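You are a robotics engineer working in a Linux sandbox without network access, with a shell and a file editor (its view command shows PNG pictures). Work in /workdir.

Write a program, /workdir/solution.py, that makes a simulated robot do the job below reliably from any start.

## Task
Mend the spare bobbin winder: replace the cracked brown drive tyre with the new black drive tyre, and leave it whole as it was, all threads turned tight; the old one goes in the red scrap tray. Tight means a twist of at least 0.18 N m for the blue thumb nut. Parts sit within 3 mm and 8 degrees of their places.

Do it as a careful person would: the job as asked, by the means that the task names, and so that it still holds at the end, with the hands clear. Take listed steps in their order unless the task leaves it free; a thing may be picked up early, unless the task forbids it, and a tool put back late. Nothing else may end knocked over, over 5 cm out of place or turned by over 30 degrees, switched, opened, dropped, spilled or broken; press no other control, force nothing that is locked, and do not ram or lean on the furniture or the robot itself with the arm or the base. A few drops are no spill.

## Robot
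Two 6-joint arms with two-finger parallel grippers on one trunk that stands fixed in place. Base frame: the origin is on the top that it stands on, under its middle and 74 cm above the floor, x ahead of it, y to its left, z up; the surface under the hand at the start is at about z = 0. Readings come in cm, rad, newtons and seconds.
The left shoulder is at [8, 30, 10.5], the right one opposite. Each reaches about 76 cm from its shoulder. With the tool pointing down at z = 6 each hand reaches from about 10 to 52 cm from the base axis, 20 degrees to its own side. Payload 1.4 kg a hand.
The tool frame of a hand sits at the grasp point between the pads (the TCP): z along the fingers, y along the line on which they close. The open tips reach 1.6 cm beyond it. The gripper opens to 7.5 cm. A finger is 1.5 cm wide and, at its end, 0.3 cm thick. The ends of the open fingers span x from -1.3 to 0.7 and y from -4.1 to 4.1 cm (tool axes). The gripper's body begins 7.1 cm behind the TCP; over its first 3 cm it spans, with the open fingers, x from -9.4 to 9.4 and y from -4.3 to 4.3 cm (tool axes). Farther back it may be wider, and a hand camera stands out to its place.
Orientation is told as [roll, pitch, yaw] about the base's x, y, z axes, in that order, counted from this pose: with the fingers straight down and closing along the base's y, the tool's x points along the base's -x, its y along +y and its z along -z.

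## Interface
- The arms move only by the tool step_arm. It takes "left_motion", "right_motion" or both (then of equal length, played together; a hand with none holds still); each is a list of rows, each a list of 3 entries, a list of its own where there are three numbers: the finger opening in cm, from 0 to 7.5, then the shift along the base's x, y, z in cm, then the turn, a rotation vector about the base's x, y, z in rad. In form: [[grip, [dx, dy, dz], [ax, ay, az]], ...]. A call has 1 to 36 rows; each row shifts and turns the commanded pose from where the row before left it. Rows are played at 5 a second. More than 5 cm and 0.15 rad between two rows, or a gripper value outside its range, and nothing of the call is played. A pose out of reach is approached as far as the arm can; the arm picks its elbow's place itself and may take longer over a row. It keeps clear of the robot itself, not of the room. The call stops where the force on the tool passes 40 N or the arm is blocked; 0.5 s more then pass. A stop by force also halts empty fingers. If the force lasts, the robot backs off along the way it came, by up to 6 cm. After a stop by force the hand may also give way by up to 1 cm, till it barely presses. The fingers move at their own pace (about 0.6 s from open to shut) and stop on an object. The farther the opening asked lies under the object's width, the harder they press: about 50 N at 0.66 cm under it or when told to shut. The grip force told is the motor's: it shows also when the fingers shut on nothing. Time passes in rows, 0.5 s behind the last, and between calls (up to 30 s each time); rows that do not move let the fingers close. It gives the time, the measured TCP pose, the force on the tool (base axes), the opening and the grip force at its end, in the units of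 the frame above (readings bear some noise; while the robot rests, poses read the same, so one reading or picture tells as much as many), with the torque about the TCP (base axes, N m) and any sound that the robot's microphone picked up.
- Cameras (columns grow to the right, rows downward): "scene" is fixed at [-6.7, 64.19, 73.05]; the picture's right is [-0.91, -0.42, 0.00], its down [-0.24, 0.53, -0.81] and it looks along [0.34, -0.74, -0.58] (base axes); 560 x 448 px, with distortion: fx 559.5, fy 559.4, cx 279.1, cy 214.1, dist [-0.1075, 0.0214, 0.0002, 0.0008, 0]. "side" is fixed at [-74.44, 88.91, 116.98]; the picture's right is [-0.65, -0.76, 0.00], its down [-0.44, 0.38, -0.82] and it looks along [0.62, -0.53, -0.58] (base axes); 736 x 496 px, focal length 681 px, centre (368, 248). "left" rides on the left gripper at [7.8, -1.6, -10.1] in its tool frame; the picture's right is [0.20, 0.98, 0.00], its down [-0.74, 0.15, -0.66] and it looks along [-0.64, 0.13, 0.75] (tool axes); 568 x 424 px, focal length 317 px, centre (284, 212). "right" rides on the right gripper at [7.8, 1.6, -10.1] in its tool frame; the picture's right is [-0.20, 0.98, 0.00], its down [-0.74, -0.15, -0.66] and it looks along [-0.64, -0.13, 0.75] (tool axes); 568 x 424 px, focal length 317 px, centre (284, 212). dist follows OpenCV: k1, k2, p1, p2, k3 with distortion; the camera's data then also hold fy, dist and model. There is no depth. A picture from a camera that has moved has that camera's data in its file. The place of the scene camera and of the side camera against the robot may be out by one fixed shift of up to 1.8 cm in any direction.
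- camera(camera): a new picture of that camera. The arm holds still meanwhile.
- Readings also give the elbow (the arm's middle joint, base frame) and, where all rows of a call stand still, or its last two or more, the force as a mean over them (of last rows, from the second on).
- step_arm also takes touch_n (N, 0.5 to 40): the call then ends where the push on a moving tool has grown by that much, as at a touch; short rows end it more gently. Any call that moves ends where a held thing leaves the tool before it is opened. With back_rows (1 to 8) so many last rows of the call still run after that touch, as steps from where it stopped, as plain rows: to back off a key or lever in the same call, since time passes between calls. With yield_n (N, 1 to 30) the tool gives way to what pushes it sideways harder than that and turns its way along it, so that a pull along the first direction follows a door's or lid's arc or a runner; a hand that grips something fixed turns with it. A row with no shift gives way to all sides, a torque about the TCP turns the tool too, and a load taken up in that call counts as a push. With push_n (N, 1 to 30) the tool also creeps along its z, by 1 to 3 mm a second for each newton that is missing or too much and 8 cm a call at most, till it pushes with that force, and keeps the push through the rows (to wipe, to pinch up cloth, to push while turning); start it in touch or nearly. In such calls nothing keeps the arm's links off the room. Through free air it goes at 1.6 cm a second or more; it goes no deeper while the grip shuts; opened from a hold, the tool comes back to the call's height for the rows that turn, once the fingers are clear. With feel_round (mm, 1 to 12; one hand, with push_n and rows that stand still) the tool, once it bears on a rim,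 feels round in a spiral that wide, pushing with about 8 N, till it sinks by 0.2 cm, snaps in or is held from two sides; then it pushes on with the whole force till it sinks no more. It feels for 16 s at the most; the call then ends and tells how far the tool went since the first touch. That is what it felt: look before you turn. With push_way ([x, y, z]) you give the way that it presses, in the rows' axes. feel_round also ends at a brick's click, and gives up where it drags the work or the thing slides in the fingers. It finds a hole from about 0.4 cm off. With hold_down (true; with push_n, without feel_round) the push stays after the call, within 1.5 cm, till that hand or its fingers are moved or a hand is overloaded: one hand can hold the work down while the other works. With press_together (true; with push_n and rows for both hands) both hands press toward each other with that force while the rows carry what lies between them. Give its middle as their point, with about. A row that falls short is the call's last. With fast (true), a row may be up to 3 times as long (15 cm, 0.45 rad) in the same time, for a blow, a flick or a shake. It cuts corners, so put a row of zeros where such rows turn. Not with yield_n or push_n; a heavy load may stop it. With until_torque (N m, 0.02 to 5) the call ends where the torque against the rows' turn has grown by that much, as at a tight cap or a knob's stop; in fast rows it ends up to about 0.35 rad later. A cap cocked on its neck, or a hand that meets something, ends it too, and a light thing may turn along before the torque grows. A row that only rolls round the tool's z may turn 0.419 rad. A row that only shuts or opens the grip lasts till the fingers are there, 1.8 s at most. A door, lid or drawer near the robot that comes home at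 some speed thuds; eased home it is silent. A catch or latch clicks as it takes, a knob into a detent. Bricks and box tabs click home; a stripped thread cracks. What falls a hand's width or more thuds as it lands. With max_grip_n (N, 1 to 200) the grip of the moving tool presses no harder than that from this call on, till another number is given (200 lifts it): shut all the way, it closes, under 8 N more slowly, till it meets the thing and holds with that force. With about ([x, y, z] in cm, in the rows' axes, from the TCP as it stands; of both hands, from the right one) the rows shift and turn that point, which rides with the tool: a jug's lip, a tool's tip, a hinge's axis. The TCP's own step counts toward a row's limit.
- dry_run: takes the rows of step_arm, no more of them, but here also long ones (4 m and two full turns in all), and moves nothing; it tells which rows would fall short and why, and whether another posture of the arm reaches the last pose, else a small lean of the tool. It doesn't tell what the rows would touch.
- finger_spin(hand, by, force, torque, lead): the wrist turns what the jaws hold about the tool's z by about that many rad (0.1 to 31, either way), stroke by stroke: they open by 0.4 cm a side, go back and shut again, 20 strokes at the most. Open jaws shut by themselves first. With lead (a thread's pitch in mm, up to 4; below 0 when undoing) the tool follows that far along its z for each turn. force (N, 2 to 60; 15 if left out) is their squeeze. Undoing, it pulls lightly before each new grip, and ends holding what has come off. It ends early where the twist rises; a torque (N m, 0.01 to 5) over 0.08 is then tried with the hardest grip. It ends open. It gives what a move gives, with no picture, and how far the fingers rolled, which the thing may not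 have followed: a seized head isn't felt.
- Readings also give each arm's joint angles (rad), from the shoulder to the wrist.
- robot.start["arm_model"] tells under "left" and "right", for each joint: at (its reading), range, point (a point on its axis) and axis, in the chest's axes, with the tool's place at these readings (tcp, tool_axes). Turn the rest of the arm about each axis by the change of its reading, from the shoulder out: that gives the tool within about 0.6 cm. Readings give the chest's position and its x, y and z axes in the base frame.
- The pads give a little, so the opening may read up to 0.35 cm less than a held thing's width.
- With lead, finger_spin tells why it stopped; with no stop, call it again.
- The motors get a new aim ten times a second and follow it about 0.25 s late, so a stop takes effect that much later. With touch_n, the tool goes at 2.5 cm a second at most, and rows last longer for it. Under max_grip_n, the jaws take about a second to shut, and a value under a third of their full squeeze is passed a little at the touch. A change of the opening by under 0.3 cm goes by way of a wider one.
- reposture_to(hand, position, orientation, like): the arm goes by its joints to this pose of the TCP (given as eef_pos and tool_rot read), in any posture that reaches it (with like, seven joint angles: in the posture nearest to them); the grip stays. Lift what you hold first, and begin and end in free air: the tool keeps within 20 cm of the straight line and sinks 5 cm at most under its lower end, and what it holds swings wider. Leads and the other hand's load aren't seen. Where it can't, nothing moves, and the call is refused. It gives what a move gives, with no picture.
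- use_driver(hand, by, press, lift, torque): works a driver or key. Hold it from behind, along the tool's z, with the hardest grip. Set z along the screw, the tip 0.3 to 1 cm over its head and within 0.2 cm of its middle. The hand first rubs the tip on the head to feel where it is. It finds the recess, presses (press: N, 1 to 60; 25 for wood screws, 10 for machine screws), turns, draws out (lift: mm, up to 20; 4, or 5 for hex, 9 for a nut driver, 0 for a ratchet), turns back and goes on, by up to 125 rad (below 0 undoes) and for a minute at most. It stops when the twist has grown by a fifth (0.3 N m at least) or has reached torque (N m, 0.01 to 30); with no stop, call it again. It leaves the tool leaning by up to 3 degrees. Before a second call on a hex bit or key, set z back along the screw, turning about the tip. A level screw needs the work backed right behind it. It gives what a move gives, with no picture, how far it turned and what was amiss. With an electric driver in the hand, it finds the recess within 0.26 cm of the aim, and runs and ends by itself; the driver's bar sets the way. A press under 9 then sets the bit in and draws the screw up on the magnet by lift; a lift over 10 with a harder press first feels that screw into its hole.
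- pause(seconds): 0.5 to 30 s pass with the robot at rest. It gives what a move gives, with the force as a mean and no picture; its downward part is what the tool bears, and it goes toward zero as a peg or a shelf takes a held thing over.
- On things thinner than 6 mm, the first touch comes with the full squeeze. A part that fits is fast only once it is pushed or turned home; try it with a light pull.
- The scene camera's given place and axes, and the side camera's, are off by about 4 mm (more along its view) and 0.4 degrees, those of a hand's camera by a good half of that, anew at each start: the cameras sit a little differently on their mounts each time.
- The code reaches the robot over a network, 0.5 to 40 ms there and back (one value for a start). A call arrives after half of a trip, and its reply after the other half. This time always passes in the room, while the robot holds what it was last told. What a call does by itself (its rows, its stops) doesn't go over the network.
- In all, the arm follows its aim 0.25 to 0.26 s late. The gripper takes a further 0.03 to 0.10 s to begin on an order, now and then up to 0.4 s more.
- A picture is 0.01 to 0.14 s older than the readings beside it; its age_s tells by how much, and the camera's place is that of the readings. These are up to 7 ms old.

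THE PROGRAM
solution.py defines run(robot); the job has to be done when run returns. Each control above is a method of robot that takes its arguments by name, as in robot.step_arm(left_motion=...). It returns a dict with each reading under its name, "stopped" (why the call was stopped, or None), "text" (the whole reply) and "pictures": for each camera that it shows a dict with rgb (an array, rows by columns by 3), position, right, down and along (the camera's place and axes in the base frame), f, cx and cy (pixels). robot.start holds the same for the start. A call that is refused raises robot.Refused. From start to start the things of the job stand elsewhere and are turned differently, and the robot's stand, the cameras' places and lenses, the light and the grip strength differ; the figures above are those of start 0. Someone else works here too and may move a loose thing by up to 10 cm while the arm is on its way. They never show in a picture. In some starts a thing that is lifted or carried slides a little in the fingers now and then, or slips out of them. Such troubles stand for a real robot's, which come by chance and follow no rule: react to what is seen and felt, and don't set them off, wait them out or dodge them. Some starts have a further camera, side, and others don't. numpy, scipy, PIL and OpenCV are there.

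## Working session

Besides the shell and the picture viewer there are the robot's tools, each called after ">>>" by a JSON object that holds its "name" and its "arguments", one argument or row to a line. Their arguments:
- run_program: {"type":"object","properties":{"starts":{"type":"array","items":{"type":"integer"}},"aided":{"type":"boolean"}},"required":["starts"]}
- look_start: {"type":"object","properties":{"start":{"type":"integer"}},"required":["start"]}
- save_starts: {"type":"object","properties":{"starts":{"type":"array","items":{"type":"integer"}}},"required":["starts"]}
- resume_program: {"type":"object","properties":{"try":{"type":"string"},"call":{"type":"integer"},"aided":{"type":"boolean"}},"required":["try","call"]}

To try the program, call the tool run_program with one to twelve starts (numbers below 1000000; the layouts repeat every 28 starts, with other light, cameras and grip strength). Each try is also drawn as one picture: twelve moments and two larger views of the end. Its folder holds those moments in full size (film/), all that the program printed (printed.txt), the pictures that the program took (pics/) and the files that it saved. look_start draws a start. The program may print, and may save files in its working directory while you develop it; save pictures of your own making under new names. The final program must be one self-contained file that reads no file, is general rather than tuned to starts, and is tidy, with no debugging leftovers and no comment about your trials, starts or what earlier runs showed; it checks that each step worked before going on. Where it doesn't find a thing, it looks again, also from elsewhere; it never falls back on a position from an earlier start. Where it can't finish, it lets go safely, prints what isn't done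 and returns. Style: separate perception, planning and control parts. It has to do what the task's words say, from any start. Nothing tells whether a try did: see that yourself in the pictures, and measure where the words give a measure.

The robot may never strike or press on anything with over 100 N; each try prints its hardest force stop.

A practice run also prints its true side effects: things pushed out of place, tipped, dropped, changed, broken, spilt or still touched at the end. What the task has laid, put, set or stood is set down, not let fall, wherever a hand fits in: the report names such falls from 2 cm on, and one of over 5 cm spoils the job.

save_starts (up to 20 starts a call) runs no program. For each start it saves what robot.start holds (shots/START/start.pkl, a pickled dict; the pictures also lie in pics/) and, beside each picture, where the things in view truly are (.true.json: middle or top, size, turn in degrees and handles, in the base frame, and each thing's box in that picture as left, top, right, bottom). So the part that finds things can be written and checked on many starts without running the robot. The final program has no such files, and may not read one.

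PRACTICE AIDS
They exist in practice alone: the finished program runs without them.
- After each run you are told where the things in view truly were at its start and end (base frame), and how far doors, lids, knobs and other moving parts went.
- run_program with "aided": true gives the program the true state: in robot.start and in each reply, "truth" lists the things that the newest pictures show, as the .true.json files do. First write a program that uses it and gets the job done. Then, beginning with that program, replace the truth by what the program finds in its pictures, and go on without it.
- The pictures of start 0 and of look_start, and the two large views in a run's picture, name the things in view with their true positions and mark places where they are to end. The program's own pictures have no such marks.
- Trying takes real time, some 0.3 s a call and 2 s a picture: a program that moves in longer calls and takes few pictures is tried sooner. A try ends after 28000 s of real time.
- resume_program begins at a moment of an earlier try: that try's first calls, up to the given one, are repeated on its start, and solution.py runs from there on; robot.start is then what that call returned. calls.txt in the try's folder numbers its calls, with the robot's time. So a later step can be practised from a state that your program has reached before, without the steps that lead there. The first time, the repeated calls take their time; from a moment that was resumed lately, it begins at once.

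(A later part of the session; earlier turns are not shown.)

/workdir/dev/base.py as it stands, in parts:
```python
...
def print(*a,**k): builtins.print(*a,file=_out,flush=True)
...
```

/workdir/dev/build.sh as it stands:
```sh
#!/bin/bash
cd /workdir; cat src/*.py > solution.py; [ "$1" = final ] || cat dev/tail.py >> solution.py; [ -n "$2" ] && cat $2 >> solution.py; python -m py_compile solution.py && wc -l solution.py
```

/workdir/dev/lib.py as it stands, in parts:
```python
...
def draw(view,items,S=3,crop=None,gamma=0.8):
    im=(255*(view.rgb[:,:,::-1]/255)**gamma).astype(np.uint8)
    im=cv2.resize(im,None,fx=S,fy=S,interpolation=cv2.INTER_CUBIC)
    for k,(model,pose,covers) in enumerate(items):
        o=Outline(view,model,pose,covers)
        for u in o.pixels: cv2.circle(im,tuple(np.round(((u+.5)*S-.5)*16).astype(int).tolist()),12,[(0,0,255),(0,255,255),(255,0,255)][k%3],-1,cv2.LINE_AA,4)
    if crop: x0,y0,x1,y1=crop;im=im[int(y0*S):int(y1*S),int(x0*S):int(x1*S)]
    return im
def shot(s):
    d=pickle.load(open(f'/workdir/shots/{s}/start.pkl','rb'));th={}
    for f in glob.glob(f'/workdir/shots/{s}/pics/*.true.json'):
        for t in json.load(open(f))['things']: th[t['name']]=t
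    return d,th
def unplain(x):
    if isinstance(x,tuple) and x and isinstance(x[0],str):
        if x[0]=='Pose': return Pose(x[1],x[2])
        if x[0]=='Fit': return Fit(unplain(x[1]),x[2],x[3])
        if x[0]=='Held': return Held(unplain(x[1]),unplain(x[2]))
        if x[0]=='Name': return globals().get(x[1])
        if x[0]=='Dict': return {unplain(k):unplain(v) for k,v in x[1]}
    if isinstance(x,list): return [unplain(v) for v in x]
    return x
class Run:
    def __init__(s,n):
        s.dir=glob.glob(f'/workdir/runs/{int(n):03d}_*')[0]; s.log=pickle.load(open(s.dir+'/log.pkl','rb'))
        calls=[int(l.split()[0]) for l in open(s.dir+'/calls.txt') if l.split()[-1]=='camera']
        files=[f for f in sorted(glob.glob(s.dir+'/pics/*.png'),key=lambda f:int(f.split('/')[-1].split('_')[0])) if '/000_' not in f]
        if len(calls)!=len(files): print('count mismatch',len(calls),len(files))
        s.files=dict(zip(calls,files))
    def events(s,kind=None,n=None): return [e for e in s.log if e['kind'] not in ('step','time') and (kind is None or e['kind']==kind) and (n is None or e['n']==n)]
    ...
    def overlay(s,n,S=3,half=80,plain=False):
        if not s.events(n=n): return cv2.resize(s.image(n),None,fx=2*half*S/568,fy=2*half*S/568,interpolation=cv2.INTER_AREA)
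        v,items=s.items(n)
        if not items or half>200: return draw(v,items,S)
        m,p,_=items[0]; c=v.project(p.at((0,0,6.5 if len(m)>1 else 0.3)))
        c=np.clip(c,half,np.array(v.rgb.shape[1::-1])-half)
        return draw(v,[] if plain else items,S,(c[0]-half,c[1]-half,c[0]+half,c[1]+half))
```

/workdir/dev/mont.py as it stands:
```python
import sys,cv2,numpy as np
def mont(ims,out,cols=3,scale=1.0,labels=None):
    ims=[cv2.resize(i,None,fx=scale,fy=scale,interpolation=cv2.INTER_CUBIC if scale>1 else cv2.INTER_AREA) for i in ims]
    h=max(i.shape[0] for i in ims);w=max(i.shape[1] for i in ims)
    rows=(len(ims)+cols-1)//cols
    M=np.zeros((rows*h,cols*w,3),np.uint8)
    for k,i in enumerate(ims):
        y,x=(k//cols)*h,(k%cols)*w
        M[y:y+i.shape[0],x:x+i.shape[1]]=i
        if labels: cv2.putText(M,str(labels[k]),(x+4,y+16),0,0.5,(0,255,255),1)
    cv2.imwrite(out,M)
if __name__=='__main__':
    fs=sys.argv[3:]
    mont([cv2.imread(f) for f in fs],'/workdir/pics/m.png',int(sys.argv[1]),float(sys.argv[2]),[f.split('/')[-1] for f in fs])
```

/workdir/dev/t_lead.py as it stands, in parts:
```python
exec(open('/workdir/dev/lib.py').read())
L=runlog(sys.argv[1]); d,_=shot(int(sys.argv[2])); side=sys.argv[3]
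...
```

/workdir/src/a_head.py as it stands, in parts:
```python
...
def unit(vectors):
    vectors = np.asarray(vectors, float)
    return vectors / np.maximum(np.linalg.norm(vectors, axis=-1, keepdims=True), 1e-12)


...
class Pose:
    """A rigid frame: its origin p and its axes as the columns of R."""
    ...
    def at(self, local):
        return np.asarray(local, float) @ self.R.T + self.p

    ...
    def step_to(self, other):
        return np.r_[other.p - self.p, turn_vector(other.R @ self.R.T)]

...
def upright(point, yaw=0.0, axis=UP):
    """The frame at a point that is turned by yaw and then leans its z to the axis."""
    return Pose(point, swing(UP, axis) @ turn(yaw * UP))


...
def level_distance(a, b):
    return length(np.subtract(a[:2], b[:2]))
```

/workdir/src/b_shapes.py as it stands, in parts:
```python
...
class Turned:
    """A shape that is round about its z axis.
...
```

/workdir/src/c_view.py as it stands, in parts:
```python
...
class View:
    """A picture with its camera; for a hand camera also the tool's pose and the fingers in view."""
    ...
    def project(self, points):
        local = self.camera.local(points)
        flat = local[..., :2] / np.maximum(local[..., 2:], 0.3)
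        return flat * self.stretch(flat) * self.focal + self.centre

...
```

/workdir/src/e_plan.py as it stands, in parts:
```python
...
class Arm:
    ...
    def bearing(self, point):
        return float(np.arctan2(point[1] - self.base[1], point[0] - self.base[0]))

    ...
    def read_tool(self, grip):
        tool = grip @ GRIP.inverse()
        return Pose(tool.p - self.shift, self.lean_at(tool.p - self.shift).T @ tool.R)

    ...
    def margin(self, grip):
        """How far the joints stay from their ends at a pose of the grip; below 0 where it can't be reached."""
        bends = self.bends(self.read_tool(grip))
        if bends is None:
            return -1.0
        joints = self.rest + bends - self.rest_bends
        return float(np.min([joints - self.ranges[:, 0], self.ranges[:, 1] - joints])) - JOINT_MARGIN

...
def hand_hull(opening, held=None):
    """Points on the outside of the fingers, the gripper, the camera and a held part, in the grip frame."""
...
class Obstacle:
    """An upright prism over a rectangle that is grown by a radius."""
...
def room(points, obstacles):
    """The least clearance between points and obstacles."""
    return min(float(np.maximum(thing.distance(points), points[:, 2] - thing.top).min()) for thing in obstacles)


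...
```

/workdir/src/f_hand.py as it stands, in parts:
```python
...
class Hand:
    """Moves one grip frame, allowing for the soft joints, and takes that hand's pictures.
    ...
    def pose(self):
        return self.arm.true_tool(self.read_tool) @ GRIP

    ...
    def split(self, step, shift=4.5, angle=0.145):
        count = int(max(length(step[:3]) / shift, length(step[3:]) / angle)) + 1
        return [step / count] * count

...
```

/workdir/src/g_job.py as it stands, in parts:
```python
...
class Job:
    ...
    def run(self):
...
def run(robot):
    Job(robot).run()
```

>>> {"name": "run_program", "arguments": {
  "starts": [1,2,14,20],
  "aided": true
}}

```text
start 1: the program ran to its end; ended at 726 s after 461 calls; force stops 0; side effects: none; picture: runs/008_start1/film.png
truly, at the start (base frame, cm): spare winder body middle [24.8, 7.4, 5.6], turned -79.0 degrees; black drive tyre middle [23.9, -11.2, 1.8], turned 165.0 degrees; clamp plate middle [24.4, 9.5, 7.3], turned -79.0 degrees; brass collar middle [24.4, 9.5, 8.5], turned -79.0 degrees; blue thumb nut middle [24.4, 9.5, 9.9], turned -79.0 degrees; cracked brown drive tyre middle [24.4, 9.5, 6.0], turned -79.0 degrees; scrap tray top [34.9, -12.6, 1.6], turned -90.0 degrees; tension knob middle [37.2, 28.6, 2.2], turned -90.0 degrees; tension knob middle [43.4, 28.6, 2.2], turned -90.0 degrees; red cone spring middle [37.2, 35.0, 2.9], turned -90.0 degrees; yellow cone spring middle [43.4, 35.0, 2.9], turned -90.0 degrees; tension knob middle [31.0, 28.6, 2.2], turned -90.0 degrees; green cone spring middle [31.0, 35.0, 2.9], turned -90.0 degrees; black release collar middle [37.2, 41.4, 2.4], turned -90.0 degrees; black release collar middle [43.4, 41.4, 2.4], turned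 -90.0 degrees; black release collar middle [31.0, 41.4, 2.4], turned -90.0 degrees
truly, at the end (base frame, cm): spare winder body middle [24.7, 7.4, 5.6], turned -79.0 degrees; black drive tyre middle [24.3, 9.6, 6.0], turned 123.0 degrees; clamp plate middle [24.4, 9.6, 7.3], turned -84.0 degrees; brass collar middle [24.4, 9.6, 8.5], turned -84.0 degrees; blue thumb nut middle [24.3, 9.6, 9.9], turned 32.0 degrees; cracked brown drive tyre middle [34.8, -12.9, 2.2], turned 175.0 degrees; scrap tray top [34.8, -12.5, 1.6], turned -90.0 degrees; tension knob middle [37.2, 28.6, 2.2], turned -90.0 degrees; tension knob middle [43.4, 28.6, 2.2], turned -90.0 degrees; red cone spring middle [37.2, 35.0, 2.9], turned -90.0 degrees; yellow cone spring middle [43.4, 35.0, 2.9], turned -90.0 degrees; tension knob middle [31.0, 28.6, 2.2], turned -90.0 degrees; green cone spring middle [31.0, 35.0, 2.9], turned -90.0 degrees; black release collar middle [37.2, 41.4, 2.4], turned -90.0 degrees; black release collar middle [43.4, 41.4, 2.4], turned -90.0 degrees; black release collar middle [31.0, 41.4, 2.4], turned -90.0 degrees
calls 461 clock 726 real 1384

start 2: the program ran to its end; ended at 293 s after 183 calls; force stops 0; side effects: none; picture: runs/008_start2/film.png
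truly, at the start (base frame, cm): spare winder body middle [35.5, 4.1, 5.6], turned -139.0 degrees; black drive tyre middle [18.9, -15.5, 1.8], turned 68.0 degrees; clamp plate middle [37.1, 5.5, 7.3], turned -139.0 degrees; blue thumb nut middle [37.1, 5.5, 9.9], turned -139.0 degrees; cracked brown drive tyre middle [37.1, 5.5, 6.0], turned -139.0 degrees; scrap tray top [32.7, -14.7, 1.6], turned -161.0 degrees; red cone spring middle [42.2, 30.0, 2.9], turned -90.0 degrees; green cone spring middle [36.0, 30.0, 2.9], turned -90.0 degrees; tension knob middle [42.2, 23.6, 2.2], turned -90.0 degrees; tension knob middle [36.0, 23.6, 2.2], turned -90.0 degrees; black release collar middle [42.2, 36.4, 2.4], turned -90.0 degrees; black release collar middle [36.0, 36.4, 2.4], turned -90.0 degrees; yellow cone spring middle [48.4, 30.0, 2.9], turned -90.0 degrees; tension knob middle [48.4, 23.6, 2.2], turned -90.0 degrees; black release collar middle [48.4, 36.4, 2.4], turned -90.0 degrees; tension unit kit board middle [36.0, 39.6, 1.3], turned -90.0 degrees
truly, at the end (base frame, cm): spare winder body middle [35.5, 4.0, 5.6], turned -139.0 degrees; black drive tyre middle [18.9, -15.5, 1.8], turned 68.0 degrees; clamp plate middle [37.1, 5.5, 7.3], turned -144.0 degrees; brass collar middle [23.7, -1.4, 1.8], turned -162.0 degrees; blue thumb nut middle [25.6, 10.2, 2.0], turned -152.0 degrees; cracked brown drive tyre middle [37.1, 5.5, 6.0], turned -139.0 degrees; scrap tray top [32.7, -14.7, 1.6], turned -161.0 degrees; red cone spring middle [42.2, 30.0, 2.9], turned -90.0 degrees; green cone spring middle [36.0, 30.0, 2.9], turned -90.0 degrees; tension knob middle [42.2, 23.6, 2.2], turned -90.0 degrees; tension knob middle [36.0, 23.6, 2.2], turned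 -90.0 degrees; black release collar middle [42.2, 36.4, 2.4], turned -90.0 degrees; black release collar middle [36.0, 36.4, 2.4], turned -90.0 degrees; yellow cone spring middle [48.4, 30.0, 2.9], turned -90.0 degrees; tension knob middle [48.4, 23.6, 2.2], turned -90.0 degrees; black release collar middle [48.4, 36.4, 2.4], turned -90.0 degrees
take off the clamp plate: the fingers didn't close on the clamp plate
take off the clamp plate: the fingers didn't close on the clamp plate
take off the clamp plate: the fingers didn't close on the clamp plate
Not done: take off the clamp plate; lay the old tyre in the scrap tray; fit the new black tyre; fit the clamp plate; fit the brass collar; do up the thumb nut
calls 183 clock 293 real 513

start 14: the program ran to its end; ended at 358 s after 228 calls; force stops 0; side effects: none; picture: runs/008_start14/film.png
truly, at the start (base frame, cm): spare winder body middle [24.8, 3.8, 5.6], turned -59.0 degrees; black drive tyre middle [11.7, 5.7, 1.6], turned 113.0 degrees; clamp plate middle [23.6, 5.7, 7.3], turned -59.0 degrees; brass collar middle [23.6, 5.7, 8.5], turned -59.0 degrees; blue thumb nut middle [23.6, 5.7, 9.9], turned -59.0 degrees; cracked brown drive tyre middle [23.6, 5.7, 6.0], turned -59.0 degrees; scrap tray top [37.1, -14.6, 1.6], turned -83.0 degrees; tension knob middle [37.2, 28.6, 2.2], turned -90.0 degrees; tension knob middle [43.4, 28.6, 2.2], turned -90.0 degrees; red cone spring middle [37.2, 35.0, 2.9], turned -90.0 degrees; yellow cone spring middle [43.4, 35.0, 2.9], turned -90.0 degrees; tension knob middle [31.0, 28.6, 2.2], turned -90.0 degrees; green cone spring middle [31.0, 35.0, 2.9], turned -90.0 degrees; black release collar middle [37.2, 41.4, 2.4], turned -90.0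 degrees; black release collar middle [43.4, 41.4, 2.4], turned -90.0 degrees; black release collar middle [31.0, 41.4, 2.4], turned -90.0 degrees
truly, at the end (base frame, cm): spare winder body middle [24.7, 3.8, 5.6], turned -59.0 degrees; black drive tyre middle [11.6, 5.7, 1.6], turned 112.0 degrees; clamp plate middle [20.7, -6.8, 1.9], turned -144.0 degrees; brass collar middle [36.9, 5.7, 1.8], turned -42.0 degrees; blue thumb nut middle [33.4, 10.4, 2.0], turned -54.0 degrees; cracked brown drive tyre middle [36.9, -14.8, 2.2], turned -151.0 degrees; scrap tray top [37.1, -14.6, 1.6], turned -83.0 degrees; tension knob middle [37.2, 28.6, 2.2], turned -90.0 degrees; tension knob middle [43.4, 28.6, 2.2], turned -90.0 degrees; red cone spring middle [37.2, 35.0, 2.9], turned -90.0 degrees; yellow cone spring middle [43.4, 35.0, 2.9], turned -90.0 degrees; tension knob middle [31.0, 28.6, 2.2], turned -90.0 degrees; green cone spring middle [31.0, 35.0, 2.9], turned -90.0 degrees; black release collar middle [37.2, 41.4, 2.4], turned -90.0 degrees; black release collar middle [43.4, 41.4, 2.4], turned -90.0 degrees; red scrap tray middle [37.1, -14.6, 2.3], turned -83.0 degrees
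fit the new black tyre: the left hand can't get at the new black tyre
fit the new black tyre: the left hand can't get at the new black tyre
fit the new black tyre: the left hand can't get at the new black tyre
Not done: fit the new black tyre; fit the clamp plate; fit the brass collar; do up the thumb nut
calls 228 clock 358 real 614

start 20: the program ran to its end; ended at 66 s after 49 calls; force stops 0; side effects: none; picture: runs/008_start20/film.png
truly, at the start (base frame, cm): spare winder body middle [32.9, 9.7, 5.6], turned -93.0 degrees; black drive tyre middle [18.9, 12.9, 1.5], turned 71.0 degrees; clamp plate middle [33.0, 11.9, 7.3], turned -93.0 degrees; blue thumb nut middle [33.0, 11.9, 9.9], turned -93.0 degrees; cracked brown drive tyre middle [33.0, 11.9, 6.0], turned -93.0 degrees; scrap tray top [23.8, -9.7, 1.6], turned -60.0 degrees; tension knob middle [42.2, 28.6, 2.2], turned -90.0 degrees; tension knob middle [36.0, 28.6, 2.2], turned -90.0 degrees; red cone spring middle [42.2, 35.0, 2.9], turned -90.0 degrees; green cone spring middle [36.0, 35.0, 2.9], turned -90.0 degrees; tension knob middle [48.4, 28.6, 2.2], turned -90.0 degrees; yellow cone spring middle [48.4, 35.0, 2.9], turned -90.0 degrees; black release collar middle [42.2, 41.4, 2.4], turned -90.0 degrees; black release collar middle [36.0, 41.4, 2.4], turned -90.0 degrees; tension unit base middle [27.2, 34.4, 4.5], turned -90.0 degrees; black release collar middle [48.4, 41.4, 2.4], turned -90.0 degrees
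truly, at the end (base frame, cm): spare winder body middle [32.9, 9.7, 5.6], turned -93.0 degrees; black drive tyre middle [18.9, 12.9, 1.5], turned 71.0 degrees; clamp plate middle [33.0, 11.9, 7.3], turned -93.0 degrees; brass collar middle [33.0, 11.9, 8.5], turned -93.0 degrees; blue thumb nut middle [33.0, 11.9, 9.9], turned -93.0 degrees; cracked brown drive tyre middle [33.0, 11.9, 6.0], turned -93.0 degrees; scrap tray top [23.8, -9.7, 1.6], turned -60.0 degrees; tension knob middle [42.2, 28.6, 2.2], turned -90.0 degrees; tension knob middle [36.0, 28.6, 2.2], turned -90.0 degrees; red cone spring middle [42.2, 35.0, 2.9], turned -90.0 degrees; green cone spring middle [36.0, 35.0, 2.9], turned -90.0 degrees; tension knob middle [48.4, 28.6, 2.2], turned -90.0 degrees; yellow cone spring middle [48.4, 35.0, 2.9], turned -90.0 degrees; tension unit base middle [27.2, 34.4, 4.5], turned -90.0 degrees; black release collar middle [48.4, 41.4, 2.4], turned -90.0 degrees; tension unit kit board middle [36.0, 44.6, 1.3], turned -90.0 degrees
look round the bench: the left arm stopped on its way (out of reach)
look round the bench: the left arm stopped on its way (out of reach)
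look round the bench: the left arm stopped on its way (out of reach)
Not done: look round the bench; take off the blue thumb nut; take off the brass collar; take off the clamp plate; lay the old tyre in the scrap tray; fit the new black tyre; fit the clamp plate; fit the brass collar; do up the thumb nut
calls 49 clock 66 real 79
```

```bash
cd /workdir; python - <<'E'
def sub(f,a,b):
    s=open(f).read(); assert a in s,(f,a); open(f,'w').write(s.replace(a,b,1))
sub('/workdir/dev/lib.py',"s.dir=glob.glob(f'/workdir/runs/{int(n):03d}_*')[0];","a=str(n).split('.'); s.dir=glob.glob(f'/workdir/runs/{int(a[0]):03d}_'+('start'+a[1] if len(a)>1 else '*'))[0];")
E
cat > dev/tr.sh <<'E'
#!/bin/bash
# tr.sh run.start from to [steps]
D=$(printf '/workdir/runs/%03d_start%s' ${1%.*} ${1#*.})
awk -v a=$2 -v b=$3 '$1>=a && $1<=b' $D/trace.txt | { if [ -z "$4" ]; then grep -v '^ *[0-9]* *\. '; else cat; fi; } | sed -E 's/= track <.*-> /T /; s/= track_held .*-> /H /; s/= height_on_spindle ([a-z]*).*-> /h \1 /; s/ a-?0.000,-?0.000//g; s/([^0-9])0\./\1./g' | tr -s ' ' | cut -c1-${W:-170}
E
chmod +x dev/tr.sh; python - <<'E'
exec(open('/workdir/dev/lib.py').read())
r=Run('8.1'); T=[e for e in r.log if e['kind']=='time']; S={e['n']:e for e in r.log if e['kind']=='step'}
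print('cam',sum(e['real'] for e in T if e['name']=='camera'),sum(e['name']=='camera' for e in T),sum(e['sim'] for e in T if e['name']=='camera'))
for closed in (0,1):
    X=np.array([(1,e['sim'],len(S[e['n']]['rows']),e['real']) for e in T if e['name']=='step_arm' and (S[e['n']]['rows'][0][0]==0)==closed])
    print(closed,X.sum(0),np.linalg.lstsq(X[:,:3],X[:,3],rcond=None)[0])
E
dev/tr.sh 8.20 26 36 s | tail -14; dev/tr.sh 8.2 143 158 s
```

```text
cam 101.3623559474945 112 0.0
0 [ 144.    307.9  1066.    308.25] [0.6  0.46 0.08]
1 [ 205.   418.5 1252.   953.5] [-0.79  2.47  0.07]
 33 . L 18r g7.5 d[15.95,-17.75,3.77] r[-.02,-.06,-.59] -> [31.86,12.28,15.48] [-.02,-.20,-.58] F[-2, 1, -2] T[-.05,-.02,-.01] w7.48/0 
 34 > spindle_feet [33.05,11.98,1.20] 6.00
 34 = spot_part nut 9.10 -> ((.99,[33.00,12.00,9.10]))
 34 < spindle_feet ([33.00,12.00,1.20])
 34 = acquire_winder [33.00,12.00,1.20] -> <32.99,12.00,1.16 y-1.60 a.003,-.002>q.82n534 [1.5s]
 34 < sight_winder True
 34 = spot_part nut 9.10 -> ((.86,[33.00,12.00,9.10]))
 34 = spot_part nut 9.10 -> ((.94,[33.00,12.00,9.10]),(.62,[54.30,-12.60,9.10]),(.43,[55.50,12.00,9.10]))
 34 > find_tray 
 35 . L 15r g7.5 d[7.59,17.32,-4.09] r[.06,.22,.59] -> [39.63,29.23,11.60] [-.02,.00,-.00] F[-2, 0, 0] T[.01,.00,-.01] w7.48/0 
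 35 > fixed_view scene
 36 = spot_tray -> (.94,<24.00,-9.30,1.20 y2.09>)
 36 > find_part black
 36 > fixed_view scene
 143 . L 1r g.0 d[.00,.00,-.35] r[.00,.00,.00] -> [22.60,-2.76,4.27] [-.03,-.28,-1.09] F[1, 0, 1] T[.00,.02,.01] w1.86/30 
 143 TRUE co[23.7,-1.4,2.1]y-162.0t1
 144 . L 1r g.0 d[.00,.00,-.35] r[.00,.00,.00] -> [22.59,-2.80,3.93] [-.03,-.28,-1.09] F[0, 0, 3] T[-.04,-.01,.00] w1.86/30 
 144 TRUE co[23.7,-1.4,1.8]y-162.0t1
 145 . L 1r g.0 d[.00,.00,-.35] r[.00,.00,.00] -> [22.59,-2.81,3.91] [-.03,-.28,-1.09] F[1, 1, 4] T[.01,.03,-.01] w1.86/30 
 145 < feel_along True
 145 > let_go L 2.00
 146 . L 1r g.0 d[.14,-.25,.96] r[-.01,-.01,-.01] -> [22.61,-2.81,3.98] [-.03,-.28,-1.09] F[0, 0, 0] T[.00,.00,.00] w1.86/31 
 147 . L 1r g3.9 d[.00,.00,.00] r[.00,.00,.00] -> [22.64,-2.82,3.98] [-.03,-.28,-1.09] F[1, 0, 1] T[.03,.02,.01] w3.86/0 
 147 TRUE co[23.7,-1.4,1.8]y-162.0t0
 148 . L 3r g3.9 d[.08,-.16,5.15] r[-.01,-.01,.00] -> [22.69,-2.87,8.45] [-.03,-.28,-1.09] F[-1, 0, -1] T[.00,.00,-.04] w3.86/0 
 148 > lay_aside plate
 148 > get_hold plate L
 148 > take_off plate
 148 = plan_strokes <36.89,4.30,1.20 y-2.46> -> (-2.39,1.01)
 148 > reach_round plate -.69
 148 > travel L <36.89,4.30,12.70 y-.69>
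 149 . L 13r g7.5 d[14.02,7.55,5.61] r[.02,.02,.40] -> [36.36,4.41,14.88] [-.03,-.29,-.70] F[-2, 1, -2] T[-.05,-.04,.01] w7.45/0 
 150 T <37.10,4.56,1.14 y-2.45 a-.002,.001>q.86n472
 151 . L 3r g4.8 d[.31,.61,-4.30] r[.00,-.02,.02] -> [36.79,4.84,10.20] [-.03,-.28,-.68] F[1, 0, 1] T[.00,.05,.01] w4.96/0 
 152 T <37.06,4.50,1.26 y-2.45 a-.002,-.001>q.84n476
 153 . L 1r g4.8 d[-.33,-.43,-1.05] r[-.01,.00,-.02] -> [36.60,4.68,9.08] [-.03,-.28,-.69] F[3, -2, 1] T[.01,.00,.01] w4.76/0 
 154 T <36.85,4.34,1.24 y-2.46 a.005,.000>q.83n440
 154 > take_hold plate
 154 > close_on L plate <36.89,4.34,6.60 y-2.46> 30.00
 155 . L 1r g.0 d[.00,.00,.00] r[.00,.00,.00] {'max_grip_n': 30.0} -> [36.58,4.59,9.07] [-.03,-.29,-.69] F[2, -1, 1] T[.01,.02,.03] w4.35/30 
 155 TRUE pl[37.1,5.5,7.3]y-142.0t0 old[37.1,5.5,6.0]y-139.0t0
 156 . L 1r g6.3 d[.00,.00,.00] r[.00,.00,.00] -> [36.62,4.64,9.06] [-.03,-.29,-.69] F[1, -1, 0] T[.00,.02,.02] w6.35/0 
 156 ! SETBACK in close_on: the fingers didn't close on the clamp plate
 156 > recover 
 156 > fixed_view scene
 157 > fixed_view side
 158 > find_winder 
 158 > sight_winder L [36.89,4.34,1.20]
 158 > look_at L [36.89,4.34,7.20] 7.00
 158 > travel L <36.58,4.60,14.20 y-.69>
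```

```bash
cd /workdir; dev/tr.sh 8.20 37 41 s | head -9; python - <<'E'
exec(open('/workdir/dev/lib.py').read())
r=Run('8.20')
for e in r.log:
    if e['kind']=='step' and 'reach' in e['reply']['text']: print([l for l in e['reply']['text'].split('\n') if not l.startswith(('right','chest'))]); break
E
for r in 008_start1 008_start2 008_start14; do grep -A4 'close_on' runs/$r/trace.txt | grep -m9 'track_held' | sed -E 's/ +/ /g' ; done;  dev/tr.sh 8.14 0 400 | grep -A3 'acquire_part\|plan_parking' | grep 'acquire\|parking'
```

```text
 37 = spot_part black 1.20 -> ((.86,[8.10,30.30,1.20]),(.64,[19.50,13.20,1.20]),(.63,[7.50,-26.70,1.20]))
 37 > look_at L [8.10,30.30,1.20] 9.00
 37 > travel L <6.52,30.08,10.20 y.14>
 38 . L 25r g7.5 d[-33.68,.68,.67] r[.01,-.24,.15] -> [16.59,29.97,11.97] [-.02,-.15,-.01] F[1, 0, 1] T[.01,.00,.01] w7.48/0 left hand out of reach, approached as far as 
 39 . L 3r g7.5 d[.00,.00,.00] r[.00,.00,.00] -> [16.59,29.97,11.97] [-.02,-.15,-.01] F[0, 0, 0] T[.00,.00,.04] w7.48/0 
 39 ! SETBACK in travel: the left arm stopped on its way (out of reach)
 39 > look_round 
 39 > survey 
 39 > fixed_view scene
['clock: 30.7', 'left_eef_pos: [16.5, 30.08, 12.0]', 'left_tool_rot: [-0.016, -0.161, 0.007]', 'left_contact_force: [1.1, 0.1, 0.6]', 'left_wrist_torque: [0.01, -0.04, 0.04]', 'left_gripper_width: 7.48', 'left_grip_force: 0.1', 'left_joint angles: [-0.03, -0.639, 0.0, 2.262, 1.36, 1.552, -0.021]', 'left_elbow: [-7.8, 29.59, 31.7]', "left hand out of reach, approached as far as the arm can: row 18 (row 18: the arm would meet the robot's body; short by 1.4 cm and 0.0 rad)", "left joints allow a turn about the tool's z of: [0.0, -0.873]"]
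 252 = track_held black<0.07,0.00,-0.05 y0.16 a-0.014,0.002> -> <0.08,0.01,-0.06 y0.16 a-0.013,-0.002>q0.82n214
 205 = track_held brown<0.03,-0.00,-0.08 y-1.47 a0.004,0.015> -> <0.03,-0.02,-0.08 y-1.47 a0.000,0.009>q0.90n216
 30 = acquire_part black [11.70,5.70,1.20] 5.00 -> <11.52,4.91,1.07 y-.07 a-.369,-.012>
 110 = plan_parking nut -> [33.60,10.20,1.20]
 130 = plan_parking collar -> [37.20,5.40,1.20]
 154 = plan_parking plate -> [20.40,-7.80,1.20]
 181 = plan_parking brown -> [24.00,-15.00,1.20] [.9s]
 194 = acquire_part brown [23.95,-15.12,1.88] 12.00 -> <24.56,-15.18,1.14 y-.00 a.002,.014>
```

```bash
cd /workdir; python - <<'E'
exec(open('/workdir/dev/lib.py').read())
d,th=shot(14); ims=[]
M=Turned([(4.7,0,4),(3.5,4,12)],[(4.7,0,1),(4.7,4,1),(3.5,8,1),(3.5,12,1),(2,20,1)])
for cam,S,h in (('scene',2.5,100),('side',4,62)):
    v=View(d['pictures'][cam]); c=v.project(np.array([3,0,8.])); c=np.minimum(c,np.array(v.rgb.shape[1::-1])-h)
    ims.append(draw(v,[([(M,Pose())],Pose(),())],S,(c[0]-h,c[1]-h,c[0]+h,c[1]+h)))
ims.append(Run('8.14').overlay(30,1.15,300))
mont(ims,'/workdir/pics/m.png',3)
for n in ('8.1','8.2','8.14'):
    r=Run(n); prev=None
    for e in r.events():
        if e['kind']=='track_held' and prev['kind']=='track' and len(prev['args'][0])==1:
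            h=unplain(e['args'])[0]; print(n,h.part.name,h.pose.p,unplain(e['result']).pose.p)
        prev=e
E
```

```text
Traceback (most recent call last):
  File "<stdin>", line 13, in <module>
  File "<string>", line 30, in unplain
  File "<string>", line 27, in unplain
TypeError: Held.__init__() missing 1 required positional argument: 'width'
```

View /workdir/pics/m.png

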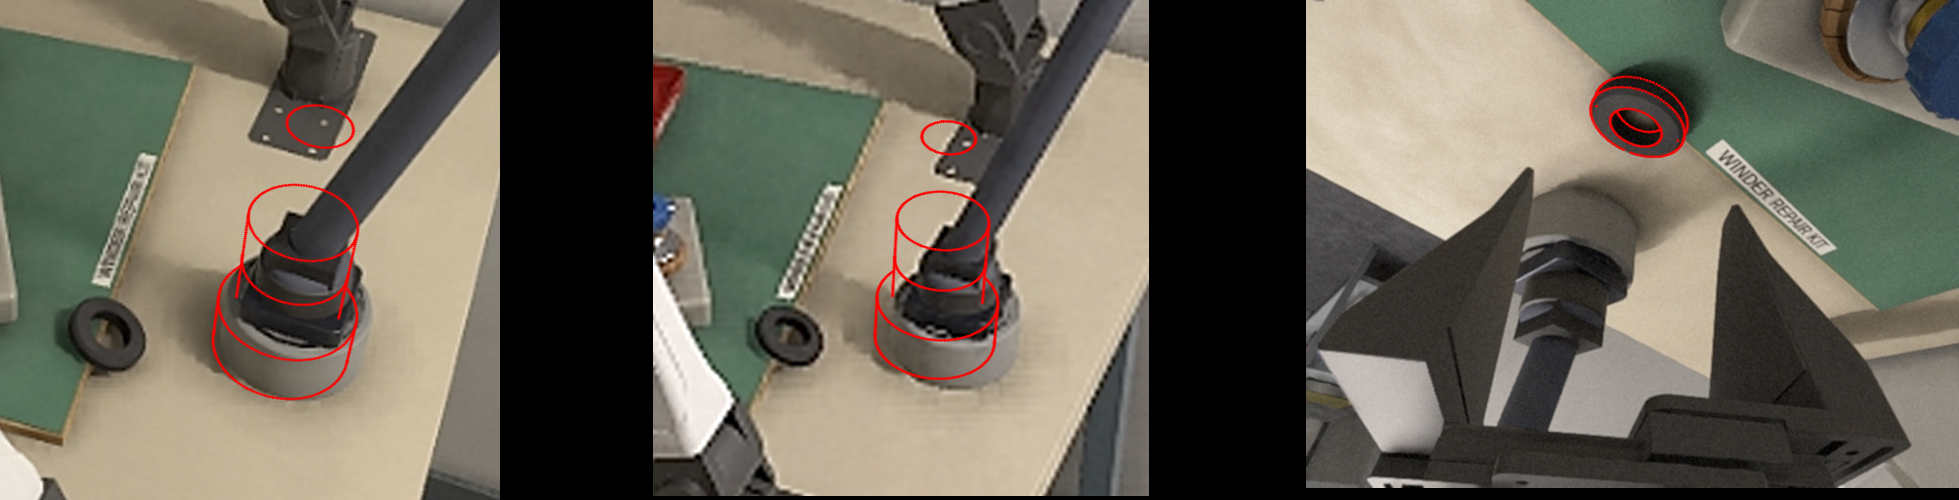

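```bash
cd /workdir; sed -i "s/return Held(unplain(x\[1\]),unplain(x\[2\]))/return Held(unplain(x[1]),unplain(x[2]),0)/" dev/lib.py; cat > dev/x_dry.py <<'E'
def run(robot):
    rng=np.random.default_rng(1); out=[]; t0=_time.time()
    for side in ('left','right'):
        h=Hand(robot,side); sg=1 if side=='left' else -1; n=0
        while n<330:
            k=n%3
            p=np.array([rng.uniform(7,17),rng.uniform(-9,9),rng.uniform(1.2,8)]) if k<2 else np.array([rng.uniform(10,50),sg*rng.uniform(-22,30),rng.uniform(1.2,16)])
            g=upright(p,h.arm.bearing(p)+rng.uniform(-2,2),unit([rng.normal()*.2,rng.normal()*.2,1]))
            if h.arm.margin(g)<(0 if k<2 else -1.5): continue
            st=h.read_tool.step_to(h.arm.read_tool(g)); n+=1
            r=robot.dry_run(**{side+'_motion':[[7.5,st[:3].tolist(),st[3:].tolist()]]})
            out.append((side,g.p,g.R,h.arm.margin(g),r))
    _pickle.dump(out,open('dry.pkl','wb')); print(_time.time()-t0)
E
dev/build.sh dev dev/x_dry.py
```

```text
1735 solution.py
```

>>> {"name": "run_program", "arguments": {
  "starts": [14],
  "aided": true
}}

```text
start 14: the program ran to its end; ended at 14 s after 660 calls; force stops 0; side effects: none; picture: runs/009_start14/film.png
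truly, at the start (base frame, cm): spare winder body middle [24.8, 3.8, 5.6], turned -59.0 degrees; black drive tyre middle [11.7, 5.7, 1.6], turned 113.0 degrees; clamp plate middle [23.6, 5.7, 7.3], turned -59.0 degrees; brass collar middle [23.6, 5.7, 8.5], turned -59.0 degrees; blue thumb nut middle [23.6, 5.7, 9.9], turned -59.0 degrees; cracked brown drive tyre middle [23.6, 5.7, 6.0], turned -59.0 degrees; scrap tray top [37.1, -14.6, 1.6], turned -83.0 degrees; tension knob middle [37.2, 28.6, 2.2], turned -90.0 degrees; tension knob middle [43.4, 28.6, 2.2], turned -90.0 degrees; red cone spring middle [37.2, 35.0, 2.9], turned -90.0 degrees; yellow cone spring middle [43.4, 35.0, 2.9], turned -90.0 degrees; tension knob middle [31.0, 28.6, 2.2], turned -90.0 degrees; green cone spring middle [31.0, 35.0, 2.9], turned -90.0 degrees; black release collar middle [37.2, 41.4, 2.4], turned -90.0 degrees; black release collar middle [43.4, 41.4, 2.4], turned -90.0 degrees; black release collar middle [31.0, 41.4, 2.4], turned -90.0 degrees
truly, at the end (base frame, cm): spare winder body middle [24.8, 3.8, 5.6], turned -59.0 degrees; black drive tyre middle [11.7, 5.7, 1.6], turned 113.0 degrees; clamp plate middle [23.6, 5.7, 7.3], turned -59.0 degrees; brass collar middle [23.6, 5.7, 8.5], turned -59.0 degrees; blue thumb nut middle [23.6, 5.7, 9.9], turned -59.0 degrees; cracked brown drive tyre middle [23.6, 5.7, 6.0], turned -59.0 degrees; scrap tray top [37.1, -14.6, 1.6], turned -83.0 degrees; tension knob middle [37.2, 28.6, 2.2], turned -90.0 degrees; tension knob middle [43.4, 28.6, 2.2], turned -90.0 degrees; red cone spring middle [37.2, 35.0, 2.9], turned -90.0 degrees; yellow cone spring middle [43.4, 35.0, 2.9], turned -90.0 degrees; tension knob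 middle [31.0, 28.6, 2.2], turned -90.0 degrees; green cone spring middle [31.0, 35.0, 2.9], turned -90.0 degrees; black release collar middle [37.2, 41.4, 2.4], turned -90.0 degrees; black release collar middle [43.4, 41.4, 2.4], turned -90.0 degrees; black release collar middle [31.0, 41.4, 2.4], turned -90.0 degrees
125.50693202018738
```

```bash
cd /workdir; python - <<'E'
exec(open('/workdir/dev/lib.py').read())
import re,collections
D=pickle.load(open(glob.glob('runs/009*/dry.pkl')[0],'rb'))
print(D[0][4].keys())
for k,v in collections.Counter(re.sub(r'[-\d.]+','#',d[4]['text']) for d in D).most_common(9): print(v,k[:330])
for n in ('8.1','8.2','8.14'):
    r=Run(n); prev=None
    for e in r.events():
        if e['kind']=='track_held' and prev['kind']=='track' and len(prev['args'][0])==1:
            h=unplain(e['args'])[0]; print(n,h.part.name,h.pose.p,unplain(e['result']).pose.p)
        prev=e
E
```

```text
dict_keys(['stopped', 'text', 'every row is in reach', 'truth', 'pictures'])
475 every row is in reach
38 left hand would fall short: row # (row #: the arm would meet the robot's body; short by # cm and # rad; no clear posture reaches the last pose from here; it does with the tool turned by [#, #, #] rad about the base axes)
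31 left hand would fall short: row # (row #: joint # at its end (# is at the shoulder); short by # cm and # rad; no clear posture reaches the last pose from here; it does with the tool turned by [#, #, #] rad about the base axes)
29 right hand would fall short: row # (row #: joint # at its end (# is at the shoulder); short by # cm and # rad; no clear posture reaches the last pose from here; it does with the tool turned by [#, #, #] rad about the base axes)
21 right hand would fall short: row # (row #: the arm would meet the robot's body; short by # cm and # rad; no clear posture reaches the last pose from here; it does with the tool turned by [#, #, #] rad about the base axes)
14 right hand would fall short: row # (row #: joint # at its end (# is at the shoulder); short by # cm and # rad; another posture of the arm reaches the last pose)
13 left hand would fall short: row # (row #: joint # at its end (# is at the shoulder); short by # cm and # rad; another posture of the arm reaches the last pose)
8 right hand would fall short: row # (row #: the arm would meet the robot's body; short by # cm and # rad; another posture of the arm reaches the last pose)
6 left hand would fall short: row # (row #: the arm would meet the robot's body; short by # cm and # rad; no clear posture reaches the last pose from here)
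8.1 cracked brown tyre [ 0.05  0.   -0.02] [ 0.05 -0.01 -0.01]
8.1 new black tyre [ 0.07  0.   -0.05] [ 0.08  0.01 -0.06]
8.1 clamp plate [-0.08  0.   -0.46] [-0.08  0.01 -0.46]
8.1 brass collar [ 0.16 -0.   -0.13] [ 0.13  0.01 -0.1 ]
8.1 blue thumb nut [-0.07 -0.    0.03] [-0.07 -0.01  0.01]
8.14 cracked brown tyre [ 0.03 -0.   -0.08] [ 0.03 -0.02 -0.08]
```

```bash
cd /workdir; python - <<'E'
exec(open('/workdir/dev/lib.py').read())
import re
D=pickle.load(open(glob.glob('runs/009*/dry.pkl')[0],'rb'))
MAST=[Obstacle(Pose(),(0,0),5.4,4.5),Obstacle(Pose(),(0,0),4.3,11.5),Obstacle(Pose((-6,0,0)),(4.5,0),2.0,60)]
H=hand_hull(7.5); rows=[]
for side,p,R,m,r in D:
    g=Pose(p,R); t=r['text']; kind='ok' if 'every row' in t else 'body' if 'body' in t else 'joint'
    rm=room(g.at(H),MAST); base=(6,30 if side=='left' else -30)
    if m>0 and rm<8: rows.append((rm,kind!='ok'))
    if m>-0.07 and kind!='ok' and rm>2.5: print(side,p,round(g.yaw,2),g.axis,round(m,2),round(rm,1),'own',round(min(level_distance(x,base) for x in g.at(H)),1),re.sub(r'.*row 1: |; no.*|; ano.*','',t))
rows=np.array(rows)
for a in np.arange(-3,5,1): k=(rows[:,0]>=a)&(rows[:,0]<a+1); print(a,k.sum(),rows[k,1].sum())
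print('ok with neg margin',sorted(round(m,2) for _,_,_,m,r in D if m<-0.07 and 'every row' in r['text']))
E
```

```text
left [15.28 -1.63  4.94] 3.11 [0.01 0.11 0.99] 0.06 3.7 own 24.2 joint 6 at its end (1 is at the shoulder); short by 19.4 cm and 1.501 rad
left [12.51 20.93  3.63] -1.45 [0.09 0.09 0.99] 0.34 10.7 own 3.3 the arm would meet the robot's body; short by 3.4 cm and 0.157 rad
left [13.72  6.21  7.58] 3.12 [-0.27  0.15  0.95] 0.25 3.3 own 16.2 joint 6 at its end (1 is at the shoulder); short by 15.7 cm and 1.379 rad
left [14.41  2.71  5.32] -3.14 [-0.07  0.06  1.  ] 0.15 3.4 own 20.5 joint 6 at its end (1 is at the shoulder); short by 17.9 cm and 1.518 rad
left [10.79 -6.98 12.75] 2.92 [0.1  0.2  0.98] -0.02 4.8 own 27.4 joint 4 at its end (1 is at the shoulder); short by 23.8 cm and 1.501 rad
left [15.39  4.35  7.8 ] 3.09 [-0.14 -0.02  0.99] 0.11 5.0 own 19.3 joint 6 at its end (1 is at the shoulder); short by 16.8 cm and 1.484 rad
left [11.56 17.95  4.75] -1.81 [-0.06  0.6   0.8 ] 0.16 14.2 own 4.3 the arm would meet the robot's body; short by 5.2 cm and 0.332 rad
left [13.1  -4.36  2.02] 3.05 [0.1  0.12 0.99] 0.03 2.8 own 26.3 joint 6 at its end (1 is at the shoulder); short by 21.6 cm and 1.518 rad
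left [15.18 23.15  7.19] 0.77 [-0.04 -0.08  1.  ] 0.07 9.8 own 5.3 the arm would meet the robot's body; short by 0.8 cm and 0.017 rad
right [16.93  7.7   4.58] -3.13 [0.07 0.01 1.  ] 0.09 6.2 own 31.8 joint 6 at its end (1 is at the shoulder); short by 22.9 cm and 1.623 rad
right [14.94  2.16  5.23] -3.0 [ 0.01 -0.1   1.  ] -0.02 3.8 own 24.1 joint 6 at its end (1 is at the shoulder); short by 19.5 cm and 1.431 rad
right [16.   7.3  6.2] -3.04 [-0.18 -0.36  0.92] 0.09 3.1 own 27.5 joint 6 at its end (1 is at the shoulder); short by 20.4 cm and 1.396 rad
right [10.11  2.77  7.58] -2.89 [-0.01  0.05  1.  ] 0.06 2.6 own 25.5 joint 6 at its end (1 is at the shoulder); short by 22.0 cm and 1.449 rad
right [ 18.38 -25.98   3.55] -0.09 [-0.08 -0.19  0.98] 0.39 19.0 own 0.7 the arm would meet the robot's body; short by 2.9 cm and 0.052 rad
right [ 14.61 -23.69   5.63] 1.62 [ 0.1  -0.27  0.96] 0.09 16.4 own 3.6 the arm would meet the robot's body; short by 2.6 cm and 0.157 rad
right [13.11  3.94  7.44] -3.09 [-0.02 -0.11  0.99] 0.16 4.0 own 26.2 joint 6 at its end (1 is at the shoulder); short by 21.3 cm and 1.536 rad
right [ 14.11 -29.36   9.98] -0.15 [-0.2  -0.09  0.98] 0.07 20.0 own 2.1 the arm would meet the robot's body; short by 3.7 cm and 0.07 rad
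right [14.23 -5.34  7.33] -3.08 [-0.15 -0.12  0.98] 0.12 3.7 own 16.9 joint 6 at its end (1 is at the shoulder); short by 16.1 cm and 1.396 rad
right [11.66 -8.76  1.55] 1.46 [ 0.07 -0.29  0.95] 0.39 3.9 own 8.5 the arm would meet the robot's body; short by 7.1 cm and 0.297 rad
-3 13 13.0
-2 52 37.0
-1 50 17.0
0 60 10.0
1 80 9.0
2 63 2.0
3 62 7.0
4 36 1.0
ok with neg margin [-1.0, -0.1, -0.08, -0.07]
```

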